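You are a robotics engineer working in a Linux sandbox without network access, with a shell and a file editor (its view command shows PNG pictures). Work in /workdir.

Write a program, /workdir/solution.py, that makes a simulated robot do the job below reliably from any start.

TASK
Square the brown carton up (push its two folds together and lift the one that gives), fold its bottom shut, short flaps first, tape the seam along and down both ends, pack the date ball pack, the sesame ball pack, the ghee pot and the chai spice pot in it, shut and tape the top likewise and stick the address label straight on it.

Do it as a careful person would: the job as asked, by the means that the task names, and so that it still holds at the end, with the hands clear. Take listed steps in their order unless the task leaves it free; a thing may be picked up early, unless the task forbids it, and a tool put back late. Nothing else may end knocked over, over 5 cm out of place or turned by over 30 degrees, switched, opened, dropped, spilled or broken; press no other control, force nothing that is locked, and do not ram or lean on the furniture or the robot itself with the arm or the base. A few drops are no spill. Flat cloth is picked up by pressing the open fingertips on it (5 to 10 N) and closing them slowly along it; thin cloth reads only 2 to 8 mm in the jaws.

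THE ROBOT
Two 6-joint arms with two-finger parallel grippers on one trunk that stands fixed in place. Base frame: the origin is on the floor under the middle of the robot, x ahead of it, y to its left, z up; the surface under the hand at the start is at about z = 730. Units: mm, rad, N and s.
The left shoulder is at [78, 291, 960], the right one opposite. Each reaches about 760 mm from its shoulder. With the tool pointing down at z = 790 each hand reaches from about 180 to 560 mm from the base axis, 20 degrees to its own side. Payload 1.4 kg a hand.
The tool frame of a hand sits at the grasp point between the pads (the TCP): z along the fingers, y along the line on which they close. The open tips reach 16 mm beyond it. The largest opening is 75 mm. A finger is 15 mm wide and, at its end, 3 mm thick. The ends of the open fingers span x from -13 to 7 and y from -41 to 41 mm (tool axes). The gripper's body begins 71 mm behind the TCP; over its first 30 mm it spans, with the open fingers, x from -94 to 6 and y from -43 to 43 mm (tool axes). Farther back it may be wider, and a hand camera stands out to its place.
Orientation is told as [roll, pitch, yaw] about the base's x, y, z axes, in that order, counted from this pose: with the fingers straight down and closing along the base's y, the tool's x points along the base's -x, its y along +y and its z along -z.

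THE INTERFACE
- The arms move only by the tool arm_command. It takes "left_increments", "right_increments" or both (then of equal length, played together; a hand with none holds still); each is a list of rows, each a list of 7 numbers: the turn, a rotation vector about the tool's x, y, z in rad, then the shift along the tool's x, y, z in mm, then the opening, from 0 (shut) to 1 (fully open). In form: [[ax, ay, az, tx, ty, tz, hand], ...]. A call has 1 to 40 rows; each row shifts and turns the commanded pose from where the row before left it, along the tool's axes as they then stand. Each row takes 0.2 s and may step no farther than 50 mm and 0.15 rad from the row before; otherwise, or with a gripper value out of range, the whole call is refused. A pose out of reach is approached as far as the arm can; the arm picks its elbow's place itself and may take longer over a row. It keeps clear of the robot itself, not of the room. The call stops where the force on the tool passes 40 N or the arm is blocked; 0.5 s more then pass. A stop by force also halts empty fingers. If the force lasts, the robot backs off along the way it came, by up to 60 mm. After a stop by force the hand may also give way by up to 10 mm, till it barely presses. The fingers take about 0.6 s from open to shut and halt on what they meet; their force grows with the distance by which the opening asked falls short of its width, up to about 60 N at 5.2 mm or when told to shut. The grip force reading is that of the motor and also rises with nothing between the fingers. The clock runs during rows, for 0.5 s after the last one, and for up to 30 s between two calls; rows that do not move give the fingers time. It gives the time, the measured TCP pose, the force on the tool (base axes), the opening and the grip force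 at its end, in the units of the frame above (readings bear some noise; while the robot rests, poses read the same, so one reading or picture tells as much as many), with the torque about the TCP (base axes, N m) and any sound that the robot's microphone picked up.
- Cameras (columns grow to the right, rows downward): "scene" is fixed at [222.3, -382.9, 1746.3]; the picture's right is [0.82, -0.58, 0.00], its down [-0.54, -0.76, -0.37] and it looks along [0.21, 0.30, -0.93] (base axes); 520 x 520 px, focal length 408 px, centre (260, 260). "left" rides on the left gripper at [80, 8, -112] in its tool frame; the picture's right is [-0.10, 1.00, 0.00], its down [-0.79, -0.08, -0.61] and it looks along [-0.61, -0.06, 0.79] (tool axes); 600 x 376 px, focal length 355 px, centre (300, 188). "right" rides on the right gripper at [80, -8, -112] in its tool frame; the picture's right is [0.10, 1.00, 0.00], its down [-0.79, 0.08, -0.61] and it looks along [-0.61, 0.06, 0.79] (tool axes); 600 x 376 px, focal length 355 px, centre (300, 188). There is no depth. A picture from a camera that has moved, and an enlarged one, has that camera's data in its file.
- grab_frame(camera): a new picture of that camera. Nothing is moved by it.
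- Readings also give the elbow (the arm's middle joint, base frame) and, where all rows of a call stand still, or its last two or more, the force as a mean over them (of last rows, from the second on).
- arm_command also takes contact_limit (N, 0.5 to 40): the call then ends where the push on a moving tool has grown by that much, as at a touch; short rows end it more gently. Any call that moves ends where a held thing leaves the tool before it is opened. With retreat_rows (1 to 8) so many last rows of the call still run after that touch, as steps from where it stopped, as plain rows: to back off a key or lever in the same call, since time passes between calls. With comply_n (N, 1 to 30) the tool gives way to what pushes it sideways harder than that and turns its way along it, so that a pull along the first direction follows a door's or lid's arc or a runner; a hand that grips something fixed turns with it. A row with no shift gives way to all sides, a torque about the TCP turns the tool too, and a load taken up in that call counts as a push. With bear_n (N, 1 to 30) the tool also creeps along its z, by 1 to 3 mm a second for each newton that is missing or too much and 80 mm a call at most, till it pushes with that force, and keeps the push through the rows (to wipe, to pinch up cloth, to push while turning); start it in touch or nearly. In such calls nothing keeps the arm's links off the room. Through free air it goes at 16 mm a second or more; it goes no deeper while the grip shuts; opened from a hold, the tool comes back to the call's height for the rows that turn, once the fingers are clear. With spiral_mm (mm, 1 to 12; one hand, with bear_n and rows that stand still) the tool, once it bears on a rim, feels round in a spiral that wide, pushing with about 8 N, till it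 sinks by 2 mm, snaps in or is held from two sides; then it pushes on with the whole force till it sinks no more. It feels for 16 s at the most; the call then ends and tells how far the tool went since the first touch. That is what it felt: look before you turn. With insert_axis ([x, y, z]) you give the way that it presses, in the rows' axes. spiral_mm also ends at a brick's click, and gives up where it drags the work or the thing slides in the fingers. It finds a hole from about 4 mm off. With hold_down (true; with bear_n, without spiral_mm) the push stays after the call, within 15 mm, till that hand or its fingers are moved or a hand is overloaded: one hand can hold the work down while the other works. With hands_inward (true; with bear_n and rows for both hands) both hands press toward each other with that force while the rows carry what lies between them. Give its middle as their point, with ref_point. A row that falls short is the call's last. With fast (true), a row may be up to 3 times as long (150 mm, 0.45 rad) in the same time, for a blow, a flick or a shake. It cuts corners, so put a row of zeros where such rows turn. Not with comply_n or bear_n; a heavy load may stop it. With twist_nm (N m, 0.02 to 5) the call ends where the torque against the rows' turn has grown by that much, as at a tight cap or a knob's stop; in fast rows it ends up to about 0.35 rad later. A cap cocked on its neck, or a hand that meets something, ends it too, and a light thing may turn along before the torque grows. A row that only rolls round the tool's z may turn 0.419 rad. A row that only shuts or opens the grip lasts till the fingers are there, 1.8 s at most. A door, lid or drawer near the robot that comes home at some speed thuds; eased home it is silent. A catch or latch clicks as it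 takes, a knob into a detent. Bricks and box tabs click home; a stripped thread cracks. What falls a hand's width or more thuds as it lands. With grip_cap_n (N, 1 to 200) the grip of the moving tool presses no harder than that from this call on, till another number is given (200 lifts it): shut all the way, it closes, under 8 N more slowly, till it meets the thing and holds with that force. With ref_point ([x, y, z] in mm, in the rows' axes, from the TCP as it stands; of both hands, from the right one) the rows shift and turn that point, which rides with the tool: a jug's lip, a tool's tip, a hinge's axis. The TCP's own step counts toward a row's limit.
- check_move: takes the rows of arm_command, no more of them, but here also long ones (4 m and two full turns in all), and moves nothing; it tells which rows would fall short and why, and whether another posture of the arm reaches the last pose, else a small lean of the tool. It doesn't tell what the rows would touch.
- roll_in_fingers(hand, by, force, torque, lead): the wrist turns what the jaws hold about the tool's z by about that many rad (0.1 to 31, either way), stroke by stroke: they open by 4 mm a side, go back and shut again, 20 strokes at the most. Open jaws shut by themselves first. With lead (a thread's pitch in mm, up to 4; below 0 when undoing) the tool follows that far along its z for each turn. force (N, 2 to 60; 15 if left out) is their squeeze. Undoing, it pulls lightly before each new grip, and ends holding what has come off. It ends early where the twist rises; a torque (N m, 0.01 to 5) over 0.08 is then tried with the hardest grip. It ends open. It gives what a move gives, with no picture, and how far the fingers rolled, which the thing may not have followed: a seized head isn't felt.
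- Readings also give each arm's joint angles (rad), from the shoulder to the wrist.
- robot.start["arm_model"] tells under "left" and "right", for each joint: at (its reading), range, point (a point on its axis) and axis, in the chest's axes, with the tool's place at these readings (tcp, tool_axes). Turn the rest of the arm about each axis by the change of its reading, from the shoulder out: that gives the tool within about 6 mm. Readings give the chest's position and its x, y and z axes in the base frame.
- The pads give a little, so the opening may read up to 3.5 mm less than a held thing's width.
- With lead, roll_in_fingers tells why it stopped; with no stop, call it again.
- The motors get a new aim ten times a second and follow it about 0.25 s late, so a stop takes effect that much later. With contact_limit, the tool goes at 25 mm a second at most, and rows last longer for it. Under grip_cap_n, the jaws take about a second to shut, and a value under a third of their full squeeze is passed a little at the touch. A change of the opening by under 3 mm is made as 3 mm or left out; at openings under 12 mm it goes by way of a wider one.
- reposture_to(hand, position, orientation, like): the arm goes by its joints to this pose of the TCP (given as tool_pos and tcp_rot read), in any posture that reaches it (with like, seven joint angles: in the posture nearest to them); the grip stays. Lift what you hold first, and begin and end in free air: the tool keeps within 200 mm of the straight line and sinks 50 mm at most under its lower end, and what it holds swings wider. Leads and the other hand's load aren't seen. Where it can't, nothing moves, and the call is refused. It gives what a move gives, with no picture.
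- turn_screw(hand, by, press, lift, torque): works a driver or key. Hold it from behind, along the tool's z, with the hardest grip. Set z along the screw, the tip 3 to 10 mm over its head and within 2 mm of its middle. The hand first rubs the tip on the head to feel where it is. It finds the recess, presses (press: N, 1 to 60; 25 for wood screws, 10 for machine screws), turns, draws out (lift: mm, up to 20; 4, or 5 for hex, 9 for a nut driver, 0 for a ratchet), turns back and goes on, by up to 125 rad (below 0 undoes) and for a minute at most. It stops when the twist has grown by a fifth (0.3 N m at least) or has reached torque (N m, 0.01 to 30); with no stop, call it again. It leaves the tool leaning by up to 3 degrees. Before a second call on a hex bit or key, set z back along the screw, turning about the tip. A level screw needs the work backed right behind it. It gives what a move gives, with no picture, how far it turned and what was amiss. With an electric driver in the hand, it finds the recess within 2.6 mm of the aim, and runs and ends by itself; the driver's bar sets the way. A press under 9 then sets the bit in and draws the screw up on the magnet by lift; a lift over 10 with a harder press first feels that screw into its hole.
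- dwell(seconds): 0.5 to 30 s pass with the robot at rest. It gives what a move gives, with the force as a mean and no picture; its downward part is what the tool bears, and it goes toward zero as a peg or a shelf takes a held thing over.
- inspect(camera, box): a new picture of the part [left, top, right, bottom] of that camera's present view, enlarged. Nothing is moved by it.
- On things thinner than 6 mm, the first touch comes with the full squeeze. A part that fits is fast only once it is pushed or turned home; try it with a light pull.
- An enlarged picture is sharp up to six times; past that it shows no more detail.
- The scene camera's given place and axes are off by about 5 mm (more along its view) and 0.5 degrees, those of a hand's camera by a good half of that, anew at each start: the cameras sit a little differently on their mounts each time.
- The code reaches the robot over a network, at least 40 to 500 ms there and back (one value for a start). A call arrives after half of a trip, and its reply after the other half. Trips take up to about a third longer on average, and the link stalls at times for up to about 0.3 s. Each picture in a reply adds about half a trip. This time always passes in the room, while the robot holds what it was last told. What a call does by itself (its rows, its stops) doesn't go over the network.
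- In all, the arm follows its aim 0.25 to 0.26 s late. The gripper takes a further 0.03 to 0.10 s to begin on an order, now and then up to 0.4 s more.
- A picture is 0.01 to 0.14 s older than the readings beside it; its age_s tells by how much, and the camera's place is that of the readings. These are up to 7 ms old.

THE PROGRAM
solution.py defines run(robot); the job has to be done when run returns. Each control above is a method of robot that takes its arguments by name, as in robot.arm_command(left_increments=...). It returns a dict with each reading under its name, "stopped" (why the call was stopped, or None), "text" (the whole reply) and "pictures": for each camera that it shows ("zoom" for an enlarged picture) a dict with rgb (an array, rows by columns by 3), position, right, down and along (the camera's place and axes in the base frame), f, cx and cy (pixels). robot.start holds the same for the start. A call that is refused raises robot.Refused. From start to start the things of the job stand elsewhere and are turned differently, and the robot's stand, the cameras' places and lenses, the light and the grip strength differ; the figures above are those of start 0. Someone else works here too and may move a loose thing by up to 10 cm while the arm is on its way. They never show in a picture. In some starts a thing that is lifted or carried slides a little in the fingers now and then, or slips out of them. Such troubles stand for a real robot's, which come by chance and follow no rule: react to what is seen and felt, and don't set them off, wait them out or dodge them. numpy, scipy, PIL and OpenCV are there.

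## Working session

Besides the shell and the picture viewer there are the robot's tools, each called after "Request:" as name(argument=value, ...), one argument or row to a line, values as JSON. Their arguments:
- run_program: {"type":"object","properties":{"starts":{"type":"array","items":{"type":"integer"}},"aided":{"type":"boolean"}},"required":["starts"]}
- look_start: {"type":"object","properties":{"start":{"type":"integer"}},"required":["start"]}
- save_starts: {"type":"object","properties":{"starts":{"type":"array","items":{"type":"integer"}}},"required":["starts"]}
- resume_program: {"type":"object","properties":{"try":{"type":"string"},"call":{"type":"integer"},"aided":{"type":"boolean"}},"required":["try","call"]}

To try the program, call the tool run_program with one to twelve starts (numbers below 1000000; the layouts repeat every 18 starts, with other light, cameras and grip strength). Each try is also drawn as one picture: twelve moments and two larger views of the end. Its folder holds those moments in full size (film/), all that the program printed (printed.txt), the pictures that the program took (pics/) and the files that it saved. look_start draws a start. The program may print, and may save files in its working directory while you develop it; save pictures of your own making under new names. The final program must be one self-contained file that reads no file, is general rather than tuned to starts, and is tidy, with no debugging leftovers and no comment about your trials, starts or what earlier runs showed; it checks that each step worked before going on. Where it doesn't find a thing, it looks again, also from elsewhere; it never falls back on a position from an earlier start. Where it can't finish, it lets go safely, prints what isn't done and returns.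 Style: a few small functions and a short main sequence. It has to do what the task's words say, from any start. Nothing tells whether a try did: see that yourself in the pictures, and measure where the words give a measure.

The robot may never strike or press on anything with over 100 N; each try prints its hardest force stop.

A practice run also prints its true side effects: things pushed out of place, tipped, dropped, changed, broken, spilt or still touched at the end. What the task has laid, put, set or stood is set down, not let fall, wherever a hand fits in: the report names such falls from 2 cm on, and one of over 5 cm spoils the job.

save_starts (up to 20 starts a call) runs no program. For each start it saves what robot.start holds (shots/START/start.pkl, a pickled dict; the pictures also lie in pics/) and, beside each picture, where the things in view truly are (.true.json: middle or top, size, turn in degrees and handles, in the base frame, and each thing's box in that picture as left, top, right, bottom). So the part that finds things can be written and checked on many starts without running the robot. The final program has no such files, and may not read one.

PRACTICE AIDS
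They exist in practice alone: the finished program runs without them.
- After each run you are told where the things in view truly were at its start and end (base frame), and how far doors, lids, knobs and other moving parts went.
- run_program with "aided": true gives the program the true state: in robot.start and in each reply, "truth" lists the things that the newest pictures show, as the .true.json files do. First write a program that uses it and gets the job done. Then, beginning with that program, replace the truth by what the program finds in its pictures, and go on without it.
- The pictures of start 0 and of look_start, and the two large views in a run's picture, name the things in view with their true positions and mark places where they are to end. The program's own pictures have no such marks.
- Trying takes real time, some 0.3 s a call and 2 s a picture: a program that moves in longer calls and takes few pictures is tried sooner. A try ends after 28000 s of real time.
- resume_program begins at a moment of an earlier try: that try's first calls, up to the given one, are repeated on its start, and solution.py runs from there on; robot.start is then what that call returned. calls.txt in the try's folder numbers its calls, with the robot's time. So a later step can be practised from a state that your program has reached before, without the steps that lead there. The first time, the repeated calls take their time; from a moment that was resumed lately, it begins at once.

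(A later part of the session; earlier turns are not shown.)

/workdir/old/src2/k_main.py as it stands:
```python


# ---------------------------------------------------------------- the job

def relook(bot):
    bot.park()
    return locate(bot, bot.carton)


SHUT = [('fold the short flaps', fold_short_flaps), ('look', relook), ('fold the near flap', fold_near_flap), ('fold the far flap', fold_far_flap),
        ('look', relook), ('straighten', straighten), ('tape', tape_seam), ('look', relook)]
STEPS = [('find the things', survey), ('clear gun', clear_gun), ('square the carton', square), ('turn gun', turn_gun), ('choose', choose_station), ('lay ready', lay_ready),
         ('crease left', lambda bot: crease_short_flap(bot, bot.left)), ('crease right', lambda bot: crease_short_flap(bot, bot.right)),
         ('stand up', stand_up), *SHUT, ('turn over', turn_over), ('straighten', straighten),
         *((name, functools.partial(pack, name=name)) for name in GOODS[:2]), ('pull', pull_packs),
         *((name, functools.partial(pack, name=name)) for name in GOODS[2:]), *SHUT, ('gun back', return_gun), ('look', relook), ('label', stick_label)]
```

```bash
cd /workdir; cat src/f_square.py src/k_main.py
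```

```text
# ---------------------------------------------------------------- squaring and turning the carton

LYING = Rx(-90)              # the bottom flaps point at the robot
PINCH = 5
SPOTS = range(310, 500, 10), range(-330, -95, 10)          # where both hands reach the carton


def finger(side, opening):
    return TIP + [0, side * (opening / 2 + 1.5), 0]


def orient_pair(plans, steady=3):
    """Orient two hands that work at the same time, each out of the other's way."""
    first, second = plans
    for way, mate in zip(plans[first], plans[second]):
        home = unit(unit((shoulder(second.side) - mate['p']) * [1, 1, 0]) + EZ)
        way['others'] = [(*(mate['p'] + d * home), d / 4 - 15) for d in (30, 70, 120, 180)]
    for arm, other in ((first, second), (second, first), (first, second)):
        orient(arm, plans[arm], steady=steady)
        for way, mate in zip(plans[other], plans[arm]):
            way['others'] = arm.room(mate['p'], mate['R'], mate['force'], mate.get('grip'))
    return plans


def squaring_ways(bot):
    """The left hand stands on the table and backs one fold. The right one presses the other toward it and leads it up and over.

    Each bears with a corner of a fingertip at the very height of its crease; higher or lower, the push holds the carton shut."""
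    carton, (left, right) = bot.carton, bot.arms
    along, boxes, first = -carton.axes[:, 1], bot.boxes('carton', 'table'), carton.angle
    fold = np.append(carton.centre[:2], TABLE + 4) - 192 * along
    left.use([3, -6, 16])
    right.use([3, -20, 16])
    stops = [(19, 90, first, 0, 0), (19, 8, first, 0, 0), (12, 0, first, 0, 0), (4, 0, first, 0, 0), (0, 0, first, 1, 0), (0, 0, first, 6, 0)]
    stops += [(0, 0, *stop) for stop in ((8, 11, .3), (8, 25, .3), (10, 11, .5), (20, 11, 1.5), (32, 11, 2), (45, 9, 2), (58, 8, 2.5),
                                         (75, 10, 2), (86, 12, 2), *((a, 10, 1.5) for a in (95, 105, 115, 125, 130))) if stop[0] > first]
    stops += [(0, 0, *stop) for stop in ((120, 6, .8), (110, 5, .5), (100, 4, 0), (90, 3, 0))]
    plans, leans = {left: [], right: []}, np.arange(0, 31, 5)
    for off, height, angle, press, lift in stops:
        at, spoke = fold + height * EZ, arc(angle, along, EZ)
        force = lift * arc(angle, EZ, -along) - press * spoke
        for arm, p, push, tilt in ((left, at, -.8 * (force @ along) * along - 16 * (height == 0) * EZ, -20),
                                   (right, at + (220 + off) * along + 150 * spoke + .4 * EZ, force, np.interp(angle, (35, 75), (20, 0)))):
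            plans[arm].append(dict(p=p, force=push, bear=along * (press > 0), grip=(40 if arm is right else 6) / 75, boxes=boxes, angle=angle,
                                   cost=abs(leans - 5) / 30, turns=carton.axes @ Rx(tilt) @ Ry(-leans) @ DOWN))
    del plans[left][-9:]
    for arm, ways in plans.items():
        orient(arm, ways, steady=30)
    return plans


def feel_table(bot, plans):
    """Touch the table beside each fold, and correct the heights of the plans by it."""
    bot.follow({arm: ways[1:2] for arm, ways in plans.items()}, 2)
    for depth in range(4, 30, 4):
        bot.move({arm: [dict(p=ways[1]['p'] - depth * EZ, force=-4 * EZ, grip=ways[1]['grip'] * (1, 1.4)[arm is bot.right])]
                  for arm, ways in plans.items() if depth == 4 or arm.felt()[2] > -4}, 3)
    for arm, ways in plans.items():
        tcp, R = arm.tool()
        lowest = min((tcp + R @ (x, y * (arm.opening / 2 + 3), 16))[2] for x in (-9, 3) for y in (1, -1))
        for way in ways:
            way['p'] = way['p'] + np.clip(lowest - TABLE, -12, 12) * EZ
    bot.move({arm: ways[1 + (arm is bot.left):][:1] for arm, ways in plans.items()}, 5)


def lead_fold(bot, plans, step=5):
    """Go on while the fold stays in the right hand's fingers."""
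    if not bot.move(plans, step) or norm(bot.right.pose()[0] - bot.right.goal[0]) > 45:
        raise Failed('the fold slips from the fingers')
    return norm(bot.right.pose()[0] - bot.left.pose()[0])


def push_open(bot, higher):
    left, right = bot.arms
    plans = approach(bot, bot.carton, lambda: squaring_ways(bot))
    flat, along = bot.carton.angle == FLAT, -bot.carton.axes[:, 1]
    feel_table(bot, plans if flat else {left: plans[left]})
    for way in plans[right][:8]:
        way['p'] = way['p'] + higher * EZ
    bot.follow({right: plans[right][1 + flat:5]}, .7, 4)

    def go(first, last, step=5):
        return lead_fold(bot, {arm: ways[first:last] for arm, ways in plans.items()}, step)
    done = 5
    if flat:
        span, done = go(5, 7), 11
        go(7, 9, 25)
        if go(9, done) > span - 5:
            bot.move({arm: [ways[k] for k in (9, 6, 4, 2)] for arm, ways in plans.items()}, 5)
            raise Failed('the fold does not give')
    for k in range(done, len(plans[left])):
        go(k, k + 1)
    bot.go(left, 6, p=left.goal[0] - 15 * along + 12 * EZ, force=0)
    bot.go(left, p=left.goal[0] - 45 * along + 110 * EZ)
    bot.park(left)
    for way in plans[right][-9:]:
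        lead_fold(bot, {right: [way]})
    bot.go(right, 3, p=right.goal[0] + 25 * EZ + 15 * along, force=0)


def square(bot):
    """Creases spring back, so the carton is led far beyond square."""
    if bot.tries:
        read_tube(bot)
    if bot.carton.angle < 75:
        push_open(bot, (-.5, -2, 1, -.5, -3, 2.5)[bot.tries])
        withdraw(bot)
        read_tube(bot)
    tube = bot.carton
    if tube.angle < 75:
        raise Failed('it does not stay square')
    middle = tube.centre + tube.axes @ (75 * EY + 76 * arc(tube.angle, -EY, EZ))
    bot.things['carton'] = Carton([*middle[:2], tube.pose[3] + 90], LYING, 87.5, dict.fromkeys(FLAPS, 0))


def read_tube(bot):
    """Look into the carton's near end to see how far it is open."""
    tube, shapes = bot.carton, [Tube(angle) for angle in (FLAT, *range(14, 75, 6), *range(78, 95, 4))]
    for shape in shapes:
        shape.pose = tube.pose
    bot.travel(bot.right, np.r_[np.maximum(tube.centre[:2] + [-140, 60], [235, -205]), TABLE + 215], DOWN, 1)
    locate(bot, *shapes, arms=[bot.right], reach=70 + 25 * bot.tries, turn=20)


def crowding(bot, width, x, y, yaw):
    """How far other things reach into the room that a carton of this width needs at these spots."""
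    rim = samples([(rectangle(0 * EZ, 114 * EX, width / 2 * EY), None)], 25)[0] @ Rz(yaw).transpose(0, 2, 1)
    return sum(np.maximum(r - gaps(np.dstack([rim[..., :2] + np.c_[x, y][:, None], 0 * rim[..., :2] + [TABLE + h, 0]]),
                                   bot.boxes('carton', 'table')).min(1), 0) for h, r in ((6, 15), (70, 35)))


def best_spot(bot, width, yaws, cost, nearest=405):
    """The spot (x, y, yaw) that leaves room around the carton and suits the left hand."""
    x, y, yaw = grid(*SPOTS, yaws)
    centres = np.column_stack([x, y, TABLE + 0 * x])
    cramped = 1.5 * np.maximum(nearest - x, 0) + 1000 * (x < nearest - 45) + 8 * crowding(bot, width, x, y, yaw)
    best = np.argmin(norm(centres - shoulder(1), axis=1) + cramped + cost(centres, yaw))
    return np.array([x[best], y[best], yaw[best]])


def detour(bot, width, start, goal):
    """The pose by way of which the carton slides to its goal without pushing anything."""
    middle = (start + goal) / 2
    vias = np.vstack([middle, grid(*SPOTS, middle[2:3], middle[3:]).T])
    x, y, _, yaw = np.vstack([*np.linspace(start, vias, 6), *np.linspace(vias, goal, 6)]).T
    crowded = crowding(bot, width, x, y, yaw).reshape(12, -1)
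    return vias[np.argmin(norm(vias - middle, axis=1) + 8 * np.maximum(crowded - crowded[[0, -1]].max(), 0).sum(0))]


def pinch_ways(bot, stops, room, twist):
    """A fingertip's corner on each end wall, so that the carton can swing between them. Stops: (middle, yaw, force)."""
    stops = [(*stops[0][:2], 0, 28), (*stops[0][:2], 0, 6), *((*stop, 0) for stop in stops), (*stops[-1][:2], 0, 26)]
    plans, flush, head_on = {}, np.maximum(.2 - abs(TURNS[:, 0, :2]).min(1), 0), np.maximum(abs(TURNS[:, 0, 2]) - .6, 0)
    for arm in bot.arms:
        arm.use(TIP)
        plans[arm] = []
        for middle, yaw, force, off in stops:
            out = arm.side * Rz(yaw)[:, 0]
            plans[arm].append(dict(p=middle + (114 + off) * out - arm.side * twist * EZ, force=-force * out, bear=out * (force > 0),
                                   grip=0, out=out, axes=Rz(yaw), turns=Rz(yaw) @ TURNS, cost=10 * flush + 3 * head_on,
                                   boxes=bot.boxes('carton') + [box(middle, (220, *room), Rz(yaw))]))
    for way in itertools.chain(*orient_pair(plans, steady=40).values()):
        way['p'] = way['p'] + way['R'] @ (np.sign(way['out'] @ way['R']) * [6, 3, 0])
    return plans


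def lead(bot, stops, room, twist=0):
    """Pinch the carton, the right finger higher by twice the twist, and lead it through the stops that its pose gives."""
    plans = approach(bot, bot.carton, lambda: pinch_ways(bot, stops(bot.carton), room, twist))
    bot.follow({arm: ways[1:2] for arm, ways in plans.items()}, 1.5)
    gain, spans = 1, []
    for pair in list(zip(*plans.values()))[2:-1]:
        held = bot.move({arm: [dict(way, force=gain * way['force'])] for arm, way in zip(plans, pair)}, 6)
        spans.append(norm(bot.left.pose()[0] - bot.right.pose()[0]))
        if not held or spans[-1] < spans[0] - 10:
            break
        torque, lever = np.vstack([arm.effort(-way['out']) for arm, way in zip(plans, pair)]).T
        gain = np.clip(gain + .6 * (1 - torque @ lever / (lever @ lever) / norm(pair[0]['force'])), .6, 1.5)
    for off in (1, 26):
        bot.move({arm: [dict(p=way['p'] + off * way['out'], force=0)] for arm, way in zip(plans, pair)}, 6)


def between(a, b, count, force=PINCH):
    return [(pose[:3], pose[3], force) for pose in np.linspace(a, b, count)]


def drag(bot, spot, room=(160, 260), force=PINCH, twist=0):
    """Slide the carton over the table."""
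    goal = bot.carton.like(spot=spot)

    def stops(carton):
        via, count = detour(bot, room[0], carton.pose, goal.pose), 2 + int(abs(spot[2] - carton.pose[3]) / 22)
        return between(carton.pose, via, count, force) + between(via, goal.pose, count, force)[1:]
    lead(bot, stops, room, twist)
    bot.things['carton'] = goal
    bot.park()


def lay_ready(bot):
    """Bring the lying carton to where both hands can work on it. A twisted pinch keeps it from falling flat again."""
    spot = best_spot(bot, 252, range(85, 126, 8), lambda centres, yaw: abs(yaw - 110))
    drag(bot, spot, (255, 160), twist=10 + 5 * bot.tries)
    if locate(bot, *(bot.carton.like(angle=angle) for angle in range(88, 40, -10)), reach=50, turn=15).angle < 75:
        raise Failed('it has gone out of square')


def stand_stops(bot, carton):
    """Lift the lying carton toward the end that is to be up, and set it down as it hangs."""
    (x, y, yaw), shut = bot.station, carton.angles[-1, LONG, 1] > 0
    offset, hang = (36, 88) if shut else (28, 154)
    start = np.append(carton.at(0, 0, offset), carton.pose[3])
    over = np.array([x, y, TABLE + np.hypot(hang, 77) + 12, yaw])
    high = np.r_[carton.at(0, 0, offset - 15)[:2], over[2] + 5, start[3]]
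    return between(start, high, 5) + between(high, over, 4)[1:] + [(np.array([x, y, TABLE + hang + h]), yaw, 4) for h in (12, -1)]


def turn_stops(bot, carton):
    """Lift the carton below and beside its middle: its shut end swings down, and lands on an edge."""
    x, y, yaw = bot.station
    start, side = np.append(carton.at(0, 16, 36), carton.pose[3]), Rz(yaw)[:, 1]
    edge = np.array([x, y, TABLE]) - 78 * side
    landing = [edge + 130 * arc(a, EZ, side) + h * EZ for a, h in ((8, 22), (12, -1), (24, -2), (36, -2), (46, -2))]
    high = start + [0, 0, 78, 0]
    return between(start, high, 5) + between(high, np.r_[landing[0][:2], high[2], yaw], 3)[1:] + [(p, yaw, PINCH) for p in landing]


def stand(bot):
    """Stand the carton at its station, with the end up that is to be shut."""
    before = bot.carton.stance
    lead(bot, functools.partial(turn_stops if before[2, 2] < -.5 else stand_stops, bot), (290, 290))
    shapes = [bot.carton.like(spot=bot.station, stance=stance) for stance in (np.eye(3), before, LYING, LYING.T)]
    bot.things['carton'] = shapes[0]
    bot.park()
    if locate(bot, *shapes, reach=90) is not shapes[0]:
        raise Failed('it does not stand that way up')


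def turn_over(bot):
    """From here on the top is the end that is being shut."""
    carton = bot.carton
    if carton.angles[1, LONG, 1]:
        bot.things['carton'] = carton.like(stance=Rx(180), angle=180 - carton.angle, angles={flap: 90 * (flap[0] < 0) for flap in FLAPS})
    stand(bot)


def bring(bot, spot, loose=1):
    """See to it that the standing carton is at a spot."""
    for slack in (loose, loose, 1.7 * loose):
        bot.park()
        miss = spot - locate(bot, bot.carton).pose[[0, 1, 3]]
        if norm(miss[:2]) < 18 * slack and abs(miss[2]) < 4 * slack:
            return
        drag(bot, spot + np.clip(miss, -3, 3), force=PINCH + len(bot.carton.contents))
    raise Failed('the carton does not go to its place')


# ---------------------------------------------------------------- the job

def attempt(bot, what, step):
    """Do a step, over again if its checks fail. False if it cannot be done."""
    for bot.tries in range(6):
        try:
            if bot.tries:
                withdraw(bot)
            step(bot)
            return True
        except Failed as trouble:
            print(f'Trouble while trying to {what}: {trouble}')
    with contextlib.suppress(Failed):
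        withdraw(bot)
    return False


STEPS = (
    ('find the things', survey),
    ('make room beside the carton', clear_gun),
    ('square the carton up', square),
    ('lay the tape gun ready', turn_gun),
    ('find room for the carton', choose_spots),
    ('lay the carton ready', lay_ready),
    ('crease the left short flap', lambda bot: crease_short_flap(bot, 1)),
    ('crease the right short flap', lambda bot: crease_short_flap(bot, -1)),
    ('stand the carton bottom up', stand),
    ('fold the bottom shut', fold_shut),
    ('tape the bottom', tape_seam),
    ('turn the carton over', turn_over),
    ('pack the date ball pack', lambda bot: pack(bot, 'date ball pack')),
    ('pack the sesame ball pack', lambda bot: pack(bot, 'sesame ball pack')),
    ('draw the packs clear of the flaps', pull_packs),
    ('pack the ghee pot', lambda bot: pack(bot, 'ghee pot')),
    ('pack the chai spice pot', lambda bot: pack(bot, 'chai spice pot')),
    ('fold the top shut', fold_shut),
    ('tape the top', tape_seam),
    ('put the tape gun back', lambda bot: move_gun(bot, bot.gun_home)),
    ('stick the label on', stick_label),
    ('get the label straight', check_label),
)


def run(robot):
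    bot = Bot(robot)
    for done, (what, step) in enumerate(STEPS):
        if not attempt(bot, what, step):
            print('Not done:', '; '.join(what for what, _ in STEPS[done:]))
            return
    print('The carton is packed, taped and labelled.')
```

```bash
cd /workdir; cat src/g_fold.py src/h_gun.py
```

```text
# ---------------------------------------------------------------- folding

def flap_way(bot, kind, side, angle, radius, force=0, shift=0, off=5, grip=0, both=False):
    """A fingertip on a flap's outer face."""
    carton = bot.carton
    crease, along, normal = carton.flap(kind, side, angle)
    folded = {(1, kind, s): angle for s in ((1, -1) if both else (side,))}
    return dict(p=carton.centre + crease + radius * along + shift * carton.axes[:, 1 - kind] + off * normal,
                force=-force * normal, grip=grip, boxes=bot.boxes('carton') + carton.boxes(folded))


def straddle(carton, side, tilts, lean=0):
    """Tool axes whose fingers close across the carton, the +y finger toward one long wall."""
    return carton.axes @ Rz(90 - 90 * side) @ Rx(-lean) @ Ry(-np.array(tilts)) @ DOWN


def bearable(arm, way):
    """Less force where the joints would give so far that the robot takes the arm for blocked."""
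    give = norm(np.subtract(*arm.motors(way['p'], way['R'], way['force'])))
    return dict(way, force=way['force'] * .2 / max(give, .2))


def back_off(bot, *arms, by=50):
    """Back along the fingers, or upward where that is out of reach."""
    def away(arm, p, R):
        return next((to for to in (p - by * R[:, 2], p + by * EZ, p + by / 2 * EZ) if arm.margin(to, R) > 0), p)
    bot.relax(*arms)
    bot.move({arm: [dict(p=away(arm, *arm.goal))] for arm in arms}, 15)


def withdraw(bot):
    """Take the hands off whatever they touch, put back what they hold, and park."""
    for arm in bot.arms:
        arm.goal = arm.pose()
    back_off(bot, *bot.arms, by=40)
    for arm in sorted(bot.arms, key=lambda arm: arm.mass):
        if arm.load:
            set_down(bot, arm, *arm.taken)
        bot.park(arm)


def crease_ways(bot, pusher, holder):
    for arm in bot.arms:
        arm.use(TIP)
    tilt, yaw = grid(range(0, 43, 3), range(-180, 180, 15))
    pin = [dict(p=bot.carton.at(50 * holder.side, -79, 0) + h * EZ, force=-f * EZ, bear=EZ * (f > 0), grip=.7, boxes=bot.boxes(),
                turns=Rz(yaw) @ Ry(-tilt) @ DOWN, cost=tilt / 12) for h, f in ((45, 0), (5, 0), (0, 8), (0, 18))]
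    orient(holder, pin, steady=50)
    pin[-1] = bearable(holder, pin[-1])
    others = holder.room(pin[-1]['p'], pin[-1]['R'], pin[-1]['force'], .7)
    push = [dict(flap_way(bot, SHORT, pusher.side, a, 55, min(2.3 * i, 4.5), 20, 4 if i else 25), others=others)
            for i, a in enumerate((0, 0, 12, 24, 36, 48, 60, 72))]
    orient(pusher, push)
    return {holder: pin, pusher: push}


def crease_short_flap(bot, side):
    """Bend a short flap in while the other hand pins the lying carton square. Between the long flaps it then keeps it so."""
    if bot.tries:
        lay_ready(bot)
    carton, (pusher, holder) = bot.carton, bot.arms[::side]
    pin, push = approach(bot, carton, lambda: crease_ways(bot, pusher, holder)).values()
    angle = max(range(84, 95, 2), key=lambda angle: fit(bot.views, carton.like(angle=angle), 8, 2)[1])
    along, felt = carton.axes[:, 0], 0
    top = pin[-1]['p'] + 2 * WALLS[1] * np.cos(np.radians(angle + side)) * along
    bot.follow({holder: pin[1:2]})
    bot.move({holder: [*pin[2:], dict(p=top)]}, 8)
    for way in push[1:]:
        bot.follow({pusher: [way], holder: [dict(p=top, force=pin[-1]['force'] - .4 * (way['force'] @ along) * along, bear=EZ)]})
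        felt = max(felt, pusher.felt() @ unit(way['force']))
    if felt < 2.5 or holder.pose()[0][2] < top[2] - 15:
        raise Failed('the flap has not been bent')
    bot.relax(pusher)
    bot.move({pusher: [dict(way, force=0) for way in push[-2::-1]]}, 15)
    back_off(bot, holder)
    carton.angle, carton.angles[1, SHORT, side] = 87, 36
    bot.park()


def fold_short_flaps(bot):
    """Fold both at once; a crease springs back, so they go far beyond level."""
    carton = bot.carton

    def plan():
        plans, start = {}, max(min(carton.angles[1, SHORT, side] for side in (1, -1)) - 8, 0)
        for arm, end in ((bot.left, 100), (bot.right, 160)):
            arm.use(TIP)
            angles = [start, start, *np.linspace(start + 6, 98, 8), *np.linspace(98, end, 5)[1:]]
            plans[arm] = [flap_way(bot, SHORT, arm.side, a, 55, min(2 * i, 4.5), off=5 if i else 24, both=True)
                          for i, a in enumerate(angles)]
        return orient_pair(plans)
    plans = approach(bot, carton, plan)
    bot.follow({arm: ways[1:] for arm, ways in plans.items()})
    bot.relax(*plans)
    bot.move({arm: [dict(way, force=0) for way in ways[:4:-1]] for arm, ways in plans.items()}, 12)
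    back_off(bot, *plans)
    carton.angle = np.clip(carton.angle, 87.5, 92.5)
    carton.angles.update({(1, SHORT, 1): 58, (1, SHORT, -1): 94})
    seen = read_flaps(bot, SHORT, 0, 36, 58, 94)
    if seen[1] < 30 or seen[-1] < 90:
        raise Failed('a short flap does not stay down')


LONG_ANGLES = 0, 0, 8, 18, 30, 42, 54, 65, 76, 88


def fold_near_flap(bot):
    """The left hand holds its short flap down and backs the far wall, while the right one folds the near long flap."""
    carton, (left, right) = bot.carton, bot.arms

    def plan():
        left.use(finger(-1, 62))
        brace = [dict(flap_way(bot, SHORT, 1, a, 35, f, -15, off, 62 / 75), boxes=bot.boxes('carton'))
                 for a, f, off in ((60, 0, 30), (60, 0, 30), (65, 1, 4), (85, 3, 3), (102, 5, 3))]
        orient(left, brace, straddle(carton, -1, range(30, 65, 5)))
        for way, back in zip(brace, (75, 0)):
            way['p'] = way['p'] - back * way['R'][:, 2] - 8 * carton.axes[:, 1]
        return {left: brace}
    bot.park(right)
    brace, across = approach(bot, carton, plan)[left], carton.axes[:, 1]
    bot.follow({left: brace[1:]})
    carton.angles[1, SHORT, 1] = 100
    right.use(finger(-1, 66))
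    near = [dict(flap_way(bot, LONG, 1, a, 57, min(3 * i, 7), 62, 4 if i else 22, 66 / 75), others=bot.other(right))
            for i, a in enumerate(LONG_ANGLES)]
    orient(right, near, straddle(carton, 1, range(-30, 45, 5), 20))
    bot.start({right: near})
    bot.follow({right: near[1:],
                left: [dict(force=brace[-1]['force'] - (way['force'] @ across) * across, bear=EZ) for way in near[1:]]})
    carton.angles[1, LONG, 1] = 88


def fold_far_flap(bot):
    """The right hand holds the near flap down and backs the near wall, while the left one folds the far long flap."""
    carton, (left, right) = bot.carton, bot.arms
    across = carton.axes[:, 1]
    right.trim = np.zeros(6)
    for radius in (50, 43, 36):
        right.use(finger(-1, radius + 8))
        bot.go(right, 4, **flap_way(bot, LONG, 1, 90, radius, 11, 62, 2, (radius + 8) / 75))
    bot.relax(left)
    bot.go(left, p=left.goal[0] - 95 * left.goal[1][:, 2] - 6 * across)
    carton.angles[1, SHORT, 1] = 88
    left.use(TIP)
    far = [flap_way(bot, LONG, -1, a, np.interp(a, (18, 60), (60, 49)), min(2.6 * i, 7.5), 62, 5 if i else 24)
           for i, a in enumerate(LONG_ANGLES)]
    brace = [dict(force=-11 * EZ - (way['force'] @ across) * across, bear=EZ) for way in far]
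    for way, mate in zip(far, brace):
        way['others'] = right.room(*right.goal, mate['force'])
    orient(left, far)
    bot.start({left: far})
    bot.follow({left: far[1:], right: brace[1:]})
    bot.relax(left, right)
    bot.move({arm: [dict(p=arm.goal[0] + 65 * EZ - 30 * arm.side * across)] for arm in bot.arms}, 10)
    carton.angles.update({(1, LONG, side): 48 for side in (1, -1)})


def fold_shut(bot):
    if not bot.carton.angles[1, LONG, 1]:
        bring(bot, bot.station, loose=2)
        fold_short_flaps(bot)
    else:
        bot.carton.angles[1, LONG, 1] = 48
    fold_near_flap(bot)
    fold_far_flap(bot)
    if not all(read_flaps(bot, LONG, 0, 48).values()):
        raise Failed('a long flap has not folded')
    bot.heard = []


# ---------------------------------------------------------------- picking and placing

def grasp(bot, arm, thing, at, turn, width, force=200):
    """Shut the fingers on a thing and lift it."""
    bot.jaws(arm, 0, force)
    if abs(arm.opening - width) > 5:
        bot.jaws(arm, width + 25)
        raise Failed(f'the {thing.name} is not in the fingers')
    del bot.things[thing.name]
    arm.hold(thing, at, turn)
    arm.taken, arm.force, arm.trim = arm.goal, -9.81 * thing.mass * EZ, np.zeros(6)
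    bot.go(arm, 10, p=arm.taken[0] + 30 * EZ, force=0)
    bot.go(arm, 20, p=arm.taken[0] + 85 * EZ)


def set_down(bot, arm, p, R):
    """Set what the hand holds on the table, with the TCP at this pose."""
    arm.use(np.zeros(3))
    bot.travel(arm, p + 70 * EZ, R)
    bot.follow({arm: [dict(p=p + 12 * EZ)]}, 1.5, 12)
    bot.go(arm, 4, p=p - 2 * EZ)
    bot.note_release(arm)
    bot.go(arm, 4)
    bot.jaws(arm, min(arm.opening + 30, 75))
    bot.go(arm, 15, p=p + 80 * EZ)


BUTT, ROLL, ROLLER = np.array([[-143, -16.5, 0], [35.5, 8.5, 0], [141.5, -50.5, 0]])
FOREHAND = np.array([-52, -16.5, -2]), Ry(-45) @ DOWN
BACKHAND = np.array([-44, -16.5, -2]), Ry(-14) @ Rz(180) @ DOWN


def pick_gun(bot, at, turn):
    right, gun = bot.right, bot.things['tape gun']
    right.use(np.zeros(3))
    ways = approach(bot, gun, lambda: {right: [dict(p=gun.centre + gun.axes @ at + h * EZ, R=gun.axes @ turn, grip=55 / 75)
                                               for h in (75, 25, 0)]})[right]
    bot.follow({right: ways[1:]}, 1.5, 12)
    grasp(bot, right, gun, at, turn, 21.5)


def move_gun(bot, pose):
    (at, turn), gun = FOREHAND, bot.things['tape gun']
    pick_gun(bot, at, turn)
    set_down(bot, bot.right, pose[:3] + Rz(pose[3]) @ at, Rz(pose[3]) @ turn)
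    miss = locate(bot, gun, arms=[bot.right]).pose - pose
    if norm(miss[:3]) > 25 or np.cos(np.radians(miss[3])) < .98:
        raise Failed('the tape gun does not lie as it was put')


def clear_gun(bot):
    """Make room for the right hand beside the flat carton."""
    gun = bot.things['tape gun']
    lack = 72 - gaps(np.append(gun.centre + gun.axes @ ROLL, 55), bot.carton.boxes())
    if lack > 14:
        move_gun(bot, gun.pose - lack * np.append(bot.carton.axes[:, 1], 0))


def turn_gun(bot):
    """The wrist cannot take the gun backhand as it lies; lay it anew where it can."""
    right, gun = bot.right, bot.things['tape gun']
    right.use(np.zeros(3))
    dx, dy, yaw = grid(range(-80, 21, 20), range(-20, 131, 20), range(20, 90, 5))
    axes = Rz(yaw)
    centres = gun.centre + gun.axes @ ROLL + np.column_stack([dx, dy, 0 * dx]) - axes @ ROLL
    cost = np.hypot(dx, dy) / 150 + yaw / 100
    for at, turn in (FOREHAND, BACKHAND):
        right.hold(gun, at, turn)
        for h in (0, 90):
            p, R = centres + axes @ at + h * EZ, axes @ turn
            cost += risk(right.margin(p, R), right.slack(R, p, bot.boxes(gun.name, 'table')) - 25 - 50 * (h == 0))
    right.empty()
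    move_gun(bot, np.append(centres[cost.argmin()], yaw[cost.argmin()]))


# ---------------------------------------------------------------- taping

LEG = 48
TAPE_IN = ((-160, -LEG, 184), (-134, -LEG, 184), (-126, -LEG, 184, (2, 0)), *((-126, z, 184, (5, 0)) for z in (-LEG, -28, -8)),
           (-126, 6, 182, (.5, 0)), (-122, 18, 178), (-102, 17, 172), (-102, 12, 172, (0, -2)),
           *((x, 12, 170, (0, -8)) for x in (-102, -75, -45, -20)))
TAPE_OUT = (*((x, 12, 165 - x / 4, (0, -7)) for x in (10, 40, 70, 102)), (104, 12, 140, (0, -1)), (118, 16, 136), (132, 10, 130),
            (132, -11, 126), (126, -11, 124, (-2, 0)), *((126, z, 124, (-4.5, 0)) for z in (-11, -30, -LEG)),
            (126, -LEG, 124, (-1, 0)), (140, -LEG, 124))
TAPE_OFF = (165, 5 - LEG, 128), (195, 20 - LEG, 132), (220, 45 - LEG, 136)


def gun_way(centre, axes, x, z, pitch, push=(0, 0)):
    """The roller's axle over the seam: x from the carton's middle, z from its top; the push along both."""
    force = axes @ [push[0], 0, push[1]]
    return dict(p=centre + axes @ [x, 0, HALF_HEIGHT + z], R=axes @ frame(arc(pitch, EZ, -EX), EY) @ BACKHAND[1],
                force=force, bear=force / max(norm(push), 1e-9))


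def choose_spots(bot):
    """The station, where the gun gets round the carton, and the bay, where the left hand gets into it; if possible the same."""
    right = bot.right
    right.hold(bot.things['tape gun'], *BACKHAND)
    right.use((ROLLER - BACKHAND[0]) @ BACKHAND[1])

    def askew(centres, yaw):
        return yaw - heading((shoulder(1) - centres).T) - 3

    def cost(centres, yaw):
        stretch = norm(centres - WALLS[0] * Rz(yaw)[:, :, 0] - [*shoulder(-1)[:2], TABLE], axis=1)
        total = 2 * np.minimum(askew(centres, yaw), 0) ** 2 + abs(yaw - 130) + 2 * np.maximum(stretch - 490, 0)
        for stop, z in itertools.product((TAPE_IN[0], TAPE_IN[3], TAPE_IN[10], TAPE_OUT[3], TAPE_OUT[11]), (52, 126)):
            way = gun_way(centres + z * EZ, Rz(yaw), *stop)
            total += 15 * risk(right.margin(way['p'], way['R'], way['force']),
                               right.slack(way['R'], way['p'], bot.boxes('carton', 'tape gun', 'table')))
        return total
    bot.station = bot.bay = best_spot(bot, 158, range(120, 143, 2), cost)
    right.empty()
    if norm(bot.station[:2] - shoulder(1)[:2]) > 600:
        bot.bay = best_spot(bot, 158, range(110, 143, 2), lambda centres, yaw: askew(centres, yaw) ** 2, nearest=330)


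def hold_flaps(bot, others):
    """Press both long flaps shut with the left hand's open fingers."""
    carton, left = bot.carton, bot.left
    left.use(TIP)
    ways = [dict(p=carton.at(60, 0, HALF_HEIGHT + h), force=-f * EZ, bear=EZ * (f > 0), grip=g / 75, boxes=bot.boxes('carton'), others=others)
            for h, f, g in ((70, 0, 75), (40, 1, 75), (25, 6, 66), (12, 10, 50), (5, 13, 36))]
    orient(left, ways, straddle(carton, -1, range(20, 70, 5)), 50)
    return {left: [bearable(left, way) for way in ways]}


def press_top(bot, others):
    """Hold the carton down with the left hand's shut fingers, beside the seam."""
    carton, left = bot.carton, bot.left
    x, y, k = grid((30, 90), (-63,), range(len(TURNS)))
    way = dict(p=carton.centre + np.column_stack([x, y, HALF_HEIGHT + 2 + 0 * x]) @ carton.axes.T, turns=TURNS[k.astype(int)],
               force=-13 * EZ, bear=EZ, grip=0, boxes=bot.boxes(), others=others)
    way['cost'] = risk(left.margin(way['p'] + 25 * EZ, way['turns']), 10) + 3 * (1 + way['turns'][:, 2, 2])
    orient(left, [way])
    bot.travel(left, way['p'] + 25 * EZ, way['R'], 0)
    bot.follow({left: [dict(p=way['p'] + 8 * EZ)]})
    bot.follow({left: [dict(way, force=-6 * EZ), bearable(left, way)]}, 10)


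def tape_seam(bot):
    """Up the right end, along the seam and down the left end; then draw the gun off, which cuts the tape."""
    bring(bot, bot.station)
    carton, (left, right) = bot.carton, bot.arms
    pick_gun(bot, *BACKHAND)
    right.use((ROLLER - right.grasp[0]) @ right.grasp[1])

    def ways(stops, higher=0):
        return [gun_way(carton.centre + higher * EZ, carton.axes, *stop) for stop in stops]

    def swept(stops):
        return np.vstack([balls for way in ways(stops) for balls in (
            right.room(way['p'], way['R'], way['force']), [*(way['p'] + way['R'] @ BACKHAND[1].T @ (BUTT - ROLLER)), 45])])
    bot.follow({left: approach(bot, carton, lambda: hold_flaps(bot, swept(TAPE_IN[-2:])))[left][1:]})
    carton.angles.update({(1, kind, side): 90 for kind in (SHORT, LONG) for side in (1, -1)})
    bot.start({right: ways(TAPE_IN)})
    bot.follow({right: ways(TAPE_IN)}, 3, 5)
    higher = np.clip(right.pose()[0][2] - right.goal[0][2], -8, 8)
    back_off(bot, left, by=80)
    press_top(bot, swept(TAPE_OUT[1::2]))
    bot.follow({right: ways(TAPE_OUT, higher)}, 3, 5)
    back_off(bot, left)
    bot.park(left)
    bot.follow({right: ways(TAPE_OFF, higher)}, 5)
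    set_down(bot, right, *right.taken)
    bot.park(right)
    if bot.heard.count('rip') < 16 or 'snap' not in bot.heard:
        raise Failed('the tape was not heard to run all the way')
```

```bash
cd /workdir; for s in 198 215; do echo == $s; sed -n '/^#5/,$p' runs/101_start$s/log.txt | cut -c1-190; done; tail -3 v/mem.txt
```

```text
== 198
#5 lay the carton ready @167 t422 cpu 15 m 0.15 s 11 g 29 
  T 186 s5 c[ 411 -129  807] d[ 1 -2 -2] r[1 0 0] w86.5 up[0 ? ? ?] dn[1 ? ? ?]
  see 194 carton sure 1.7 [ 410 -132  809  106] moved [ 0 -2  0 -1]
  T 194  c[ 412 -129  809] d[ 2 -3  0] r[1 0 0] w86.5 up[0 -0 0 0] dn[? -0 ? 0]
#6 crease the left short flap @186 t506 cpu 12 m 0.15 s -4l[327 -93 787] g 24 
  T 216 s6 c[ 412 -129  807] d[ 2 -3 -2] r[1 0 1] w86.0 up[39 ? ? ?] dn[1 ? ? ?]
  see 223 carton sure 1.8 [ 413 -128  809  106] moved [3 4 0 0]
  T 223  c[ 413 -130  808] d[-1  0 -1] r[1 0 0] w86.0 up[39 -0 0 0] dn[1 ? ? 0]
  FAILED #7 @245 the flap has not been bent ['crease_short_flap:1424']
    245  l [395.4 -68.3 892. ] e [ 0.3 -0.6  4.1] [-0.1  0.   0.6] F [  0.7  -2.8 -21.6] o 52.4
    245  r [ 364.3 -207.2  792.7] e [ 0.1 -0.8  1.1] [ 0.1 -0.5  0. ] F [ 0.8  1.2 -0.3] o 0.0
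  T 246 f245 c[ 414 -120  809] d[ 8 -3  0] r[0 0 2] w91.2 up[39 62 0 -1] dn[1 ? ? 0]
Trouble while trying to crease the right short flap: the flap has not been bent
  see 257 carton sure 1.9 [434 -92 809 115] moved [21 36  0  8]
  T 257  c[432 -93 808] d[0 2 0] r[ 1  0 -1] w85.8 up[39 31 -0 ?] dn[1 -0 1 ?]
  see 264 carton sure 1.8 [434 -92 809 114] moved [ 0  0  0 -1]
  T 264  c[432 -95 809] d[-1  2  0] r[1 1 0] w85.8 up[39 31 ? -1] dn[1 -0 1 0]
  see 275 carton sure 2.2 [ 414 -113  809  107] moved [  4 -13   0  -2] best 0 88 of [251, 183, 182, 177, 171]
  see 282 carton sure 1.7 [ 416 -112  809  108] moved [2 0 0 0]
  T 282  c[ 415 -113  809] d[0 1 0] r[1 0 0] w86.3 up[39 31 -0 -1] dn[1 -0 ? 0]
  FAILED #7 @303 the flap has not been bent ['crease_short_flap:1424']
    303  l [393.9 -48.6 891.2] e [-3.   3.5  3.3] [0.7 0.8 0.2] F [ -0.   -2.  -21.5] o 52.6
    303  r [ 370.9 -191.6  790.1] e [ 2.2 -0.3 -0.6] [-0.5 -0.2 -0.2] F [1.  1.7 1.2] o 0.0
  T 304 f303 c[ 413 -104  808] d[ 9  0 -1] r[-1  0  1] w92.6 up[39 68 0 -1] dn[1 -0 ? 0]
Trouble while trying to crease the right short flap: the flap has not been bent
  see 315 carton sure 2.2 [434 -86 809 115] moved [18 26  0  7]
  T 315  c[432 -86 808] d[2 2 0] r[1 0 0] w86.4 up[39 37 0 ?] dn[1 -0 1 ?]
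  see 322 carton sure 1.7 [434 -84 809 113] moved [-1  2  0 -1]
  T 322  c[432 -86 809] d[-2  2  0] r[1 1 1] w86.4 up[39 37 ? -1] dn[1 -0 1 ?]
  see 334 carton sure 2.2 [ 414 -109  809  107] moved [ 4 -9  0 -2] best 0 88 of [254, 190, 188, 171, 176]
  see 341 carton sure 1.8 [ 414 -108  809  108] moved [1 0 0 0]
  T 341  c[ 413 -109  809] d[0 1 0] r[1 1 0] w86.4 up[39 37 -1 -1] dn[1 ? ? 0]
  FAILED #7 @362 the flap has not been bent ['crease_short_flap:1424']
    362  l [393.1 -45.6 891.3] e [-2.2  2.5  3.3] [0.5 0.6 0.1] F [ -0.7  -1.4 -20. ] o 52.8
    362  r [ 367.2 -186.6  789.1] e [-0.2  0.9 -1.6] [-0.7 -0.1  0.1] F [1.  0.4 0.8] o 0.0
  T 363 f362 c[ 411 -100  809] d[9 1 0] r[-1 -1  1] w92.6 up[39 68 0 -1] dn[1 ? ? 0]
Trouble while trying to crease the right short flap: the flap has not been bent
  see 374 carton sure 2.2 [436 -80 809 114] moved [21 28  0  7]
  T 374  c[433 -80 808] d[2 2 0] r[1 0 0] w86.5 up[39 38 0 ?] dn[1 -0 1 ?]
  see 381 carton sure 1.7 [434 -79 809 113] moved [-1  2  0 -1]
  T 381  c[433 -81 809] d[-1  2  0] r[1 1 1] w86.5 up[39 38 ? -1] dn[1 -0 1 ?]
  see 393 carton sure 2.2 [ 414 -110  809  107] moved [  4 -10   0  -2] best 0 88 of [249, 191, 189, 170, 180]
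  see 400 carton sure 1.8 [ 416 -109  809  107] moved [2 0 0 0]
  T 400  c[ 414 -110  809] d[0 2 0] r[1 1 0] w86.5 up[39 38 -1 -1] dn[1 ? ? 0]
  FAILED #7 @420 the flap has not been bent ['crease_short_flap:1424']
    420  l [395.5 -46.3 891.4] e [-1.7  2.   3.4] [0.4 0.4 0.3] F [ -0.7  -1.9 -20.4] o 52.8
    420  r [ 367.  -187.5  790.8] e [-0.2 -0.3  0.1] [ 0.  -0.1  0. ] F [1.4 0.8 1.3] o 0.0
  T 421 f420 c[ 412 -101  809] d[9 1 0] r[-1 -1  1] w92.6 up[39 67 0 -1] dn[1 ? ? 0]
#7 crease the right short flap @216 t926 cpu 141 m 0.15 s 2 g -6r[ 363 -227  813] <<<
== 215
#5 lay the carton ready @162 t429 cpu 14 m 0.17 s 7 g 29 
  see 192 carton sure 2.0 [ 422 -240  809  108] moved [0 0 0 0]
  T 192  c[ 418 -236  809] d[4 2 0] r[2 0 0] w85.0 up[0 -0 0 0] dn[? -0 ? 0]
#6 crease the left short flap @183 t513 cpu 11 m 0.17 s 3 g 27 
  see 221 carton sure 2.1 [ 422 -238  809  109] moved [0 1 0 0]
  T 221  c[ 419 -236  808] d[ 4  2 -1] r[1 0 0] w85.8 up[37 -0 0 0] dn[1 ? ? 0]
  FAILED #7 @244 the flap has not been bent ['crease_short_flap:1424']
    244  l [ 404.  -179.2  894.4] e [ 3.  -0.6  6.4] [-0.2 -0.5  0.4] F [  1.2  -0.  -14.7] o 52.8
    244  r [ 377.5 -319.1  791. ] e [ 1.4 -0.6 -0.6] [-0.2 -0.2 -0.1] F [-5.8  0.4  3.6] o 0.0
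  T 245 f244 c[ 422 -226  809] d[12 -4  0] r[0 0 3] w89.8 up[37 58 0 0] dn[1 -0 ? 0]
Trouble while trying to crease the right short flap: the flap has not been bent
  see 256 carton sure 2.0 [ 439 -205  809  116] moved [18 34  0  7]
  T 256  c[ 436 -204  809] d[3 2 0] r[1 0 0] w85.9 up[37 30 0 ?] dn[1 -0 ? ?]
  see 263 carton sure 1.9 [ 440 -206  809  117] moved [0 0 0 1]
  T 263  c[ 436 -204  808] d[3 3 0] r[ 1  1 -1] w85.9 up[37 30 ? 0] dn[1 -0 ? ?]
  see 276 carton sure 1.8 [ 419 -226  809  109] moved [  9 -16   0   0] best 0 88 of [171, 165, 149, 152, 165]
  see 283 carton sure 1.6 [ 418 -229  809  109] moved [ 0 -2  0  0]
  T 283  c[ 415 -224  808] d[6 1 0] r[2 1 0] w85.1 up[37 30 -1 -1] dn[? ? ? 0]
  FAILED #7 @305 the flap has not been bent ['crease_short_flap:1424']
    305  l [ 398.3 -169.3  893.1] e [ 0.4 -0.1  5.1] [0.1 0.1 0.3] F [  3.   -1.2 -17. ] o 52.3
    305  r [ 371.5 -308.1  788.5] e [-1.8  0.9 -2.2] [-0.2  0.6  0.2] F [-2.7  1.3  2.2] o 0.0
  T 306 f305 c[ 413 -215  809] d[15  1  0] r[0 0 0] w91.0 up[37 63 0 -1] dn[1 ? ? 0]
Trouble while trying to crease the right short flap: the flap has not been bent
  see 317 carton sure 1.8 [ 432 -200  809  116] moved [14 28  0  7]
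  T 317  c[ 429 -199  809] d[3 3 0] r[1 0 0] w86.2 up[37 33 0 ?] dn[1 -0 ? ?]
  see 324 carton sure 1.8 [ 433 -200  809  116] moved [0 0 0 0]
  T 324  c[ 429 -200  808] d[2 3 0] r[1 0 0] w86.2 up[37 33 ? -1] dn[1 -0 ? ?]
  see 337 carton sure 1.7 [ 418 -230  809  110] moved [  8 -20   0   1] best 0 88 of [167, 161, 145, 157, 162]
  see 344 carton sure 1.6 [ 416 -228  809  110] moved [-2  2  0  0]
  T 344  c[ 414 -224  809] d[4 1 0] r[2 1 0] w85.0 up[37 33 -1 -1] dn[? ? ? 0]
  FAILED #7 @364 the flap has not been bent ['crease_short_flap:1424']
    364  l [ 395.9 -161.1  893.9] e [2.7 1.8 5.9] [-0.1 -0.3  0.3] F [  1.8  -0.7 -15.4] o 52.3
    364  r [ 373.1 -307.   791.5] e [0.6 1.3 0.8] [-0.  -0.2  0.3] F [-4.8  1.   2.7] o 0.0
  T 365 f364 c[ 415 -209  809] d[17 -5  0] r[-1 -1  3] w92.5 up[37 56 0 -1] dn[1 ? ? 0]
Trouble while trying to crease the right short flap: the flap has not been bent
  see 376 carton sure 1.8 [ 432 -199  809  116] moved [16 28  0  7]
  T 376  c[ 428 -197  808] d[4 3 0] r[1 1 0] w85.8 up[37 33 0 ?] dn[1 -0 1 ?]
  see 383 carton sure 1.6 [ 431 -198  809  117] moved [-2  2  0  1]
  T 383  c[ 428 -198  809] d[1 3 0] r[1 1 0] w85.8 up[37 33 ? -1] dn[1 -0 1 ?]
  see 395 carton sure 1.4 [ 403 -183  816  110] moved [-7 27  7  1] best 4 48 of [164, 162, 149, 152, 164, 145]
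  FAILED #7 @395 it has gone out of square ['crease_short_flap:1412', 'lay_ready:1300']
    395  l [301.1 323.3 963.8] e [-2.5 -2.3 -6.2] [-0.7  0.2  0.2] F [-0.2  0.4  5.2] o 0.0
    395  r [ -29.9 -523.4  966. ] e [ 1.9  3.7 -4. ] [-0.1 -0.3 -0. ] F [-0.1  0.1  3.7] o 0.0
#7 crease the right short flap @214 t915 cpu 121 m 0.11 s -0l[ 400 -180  888] g 0r[ 351 -350  819] <<<
384
381
381
```

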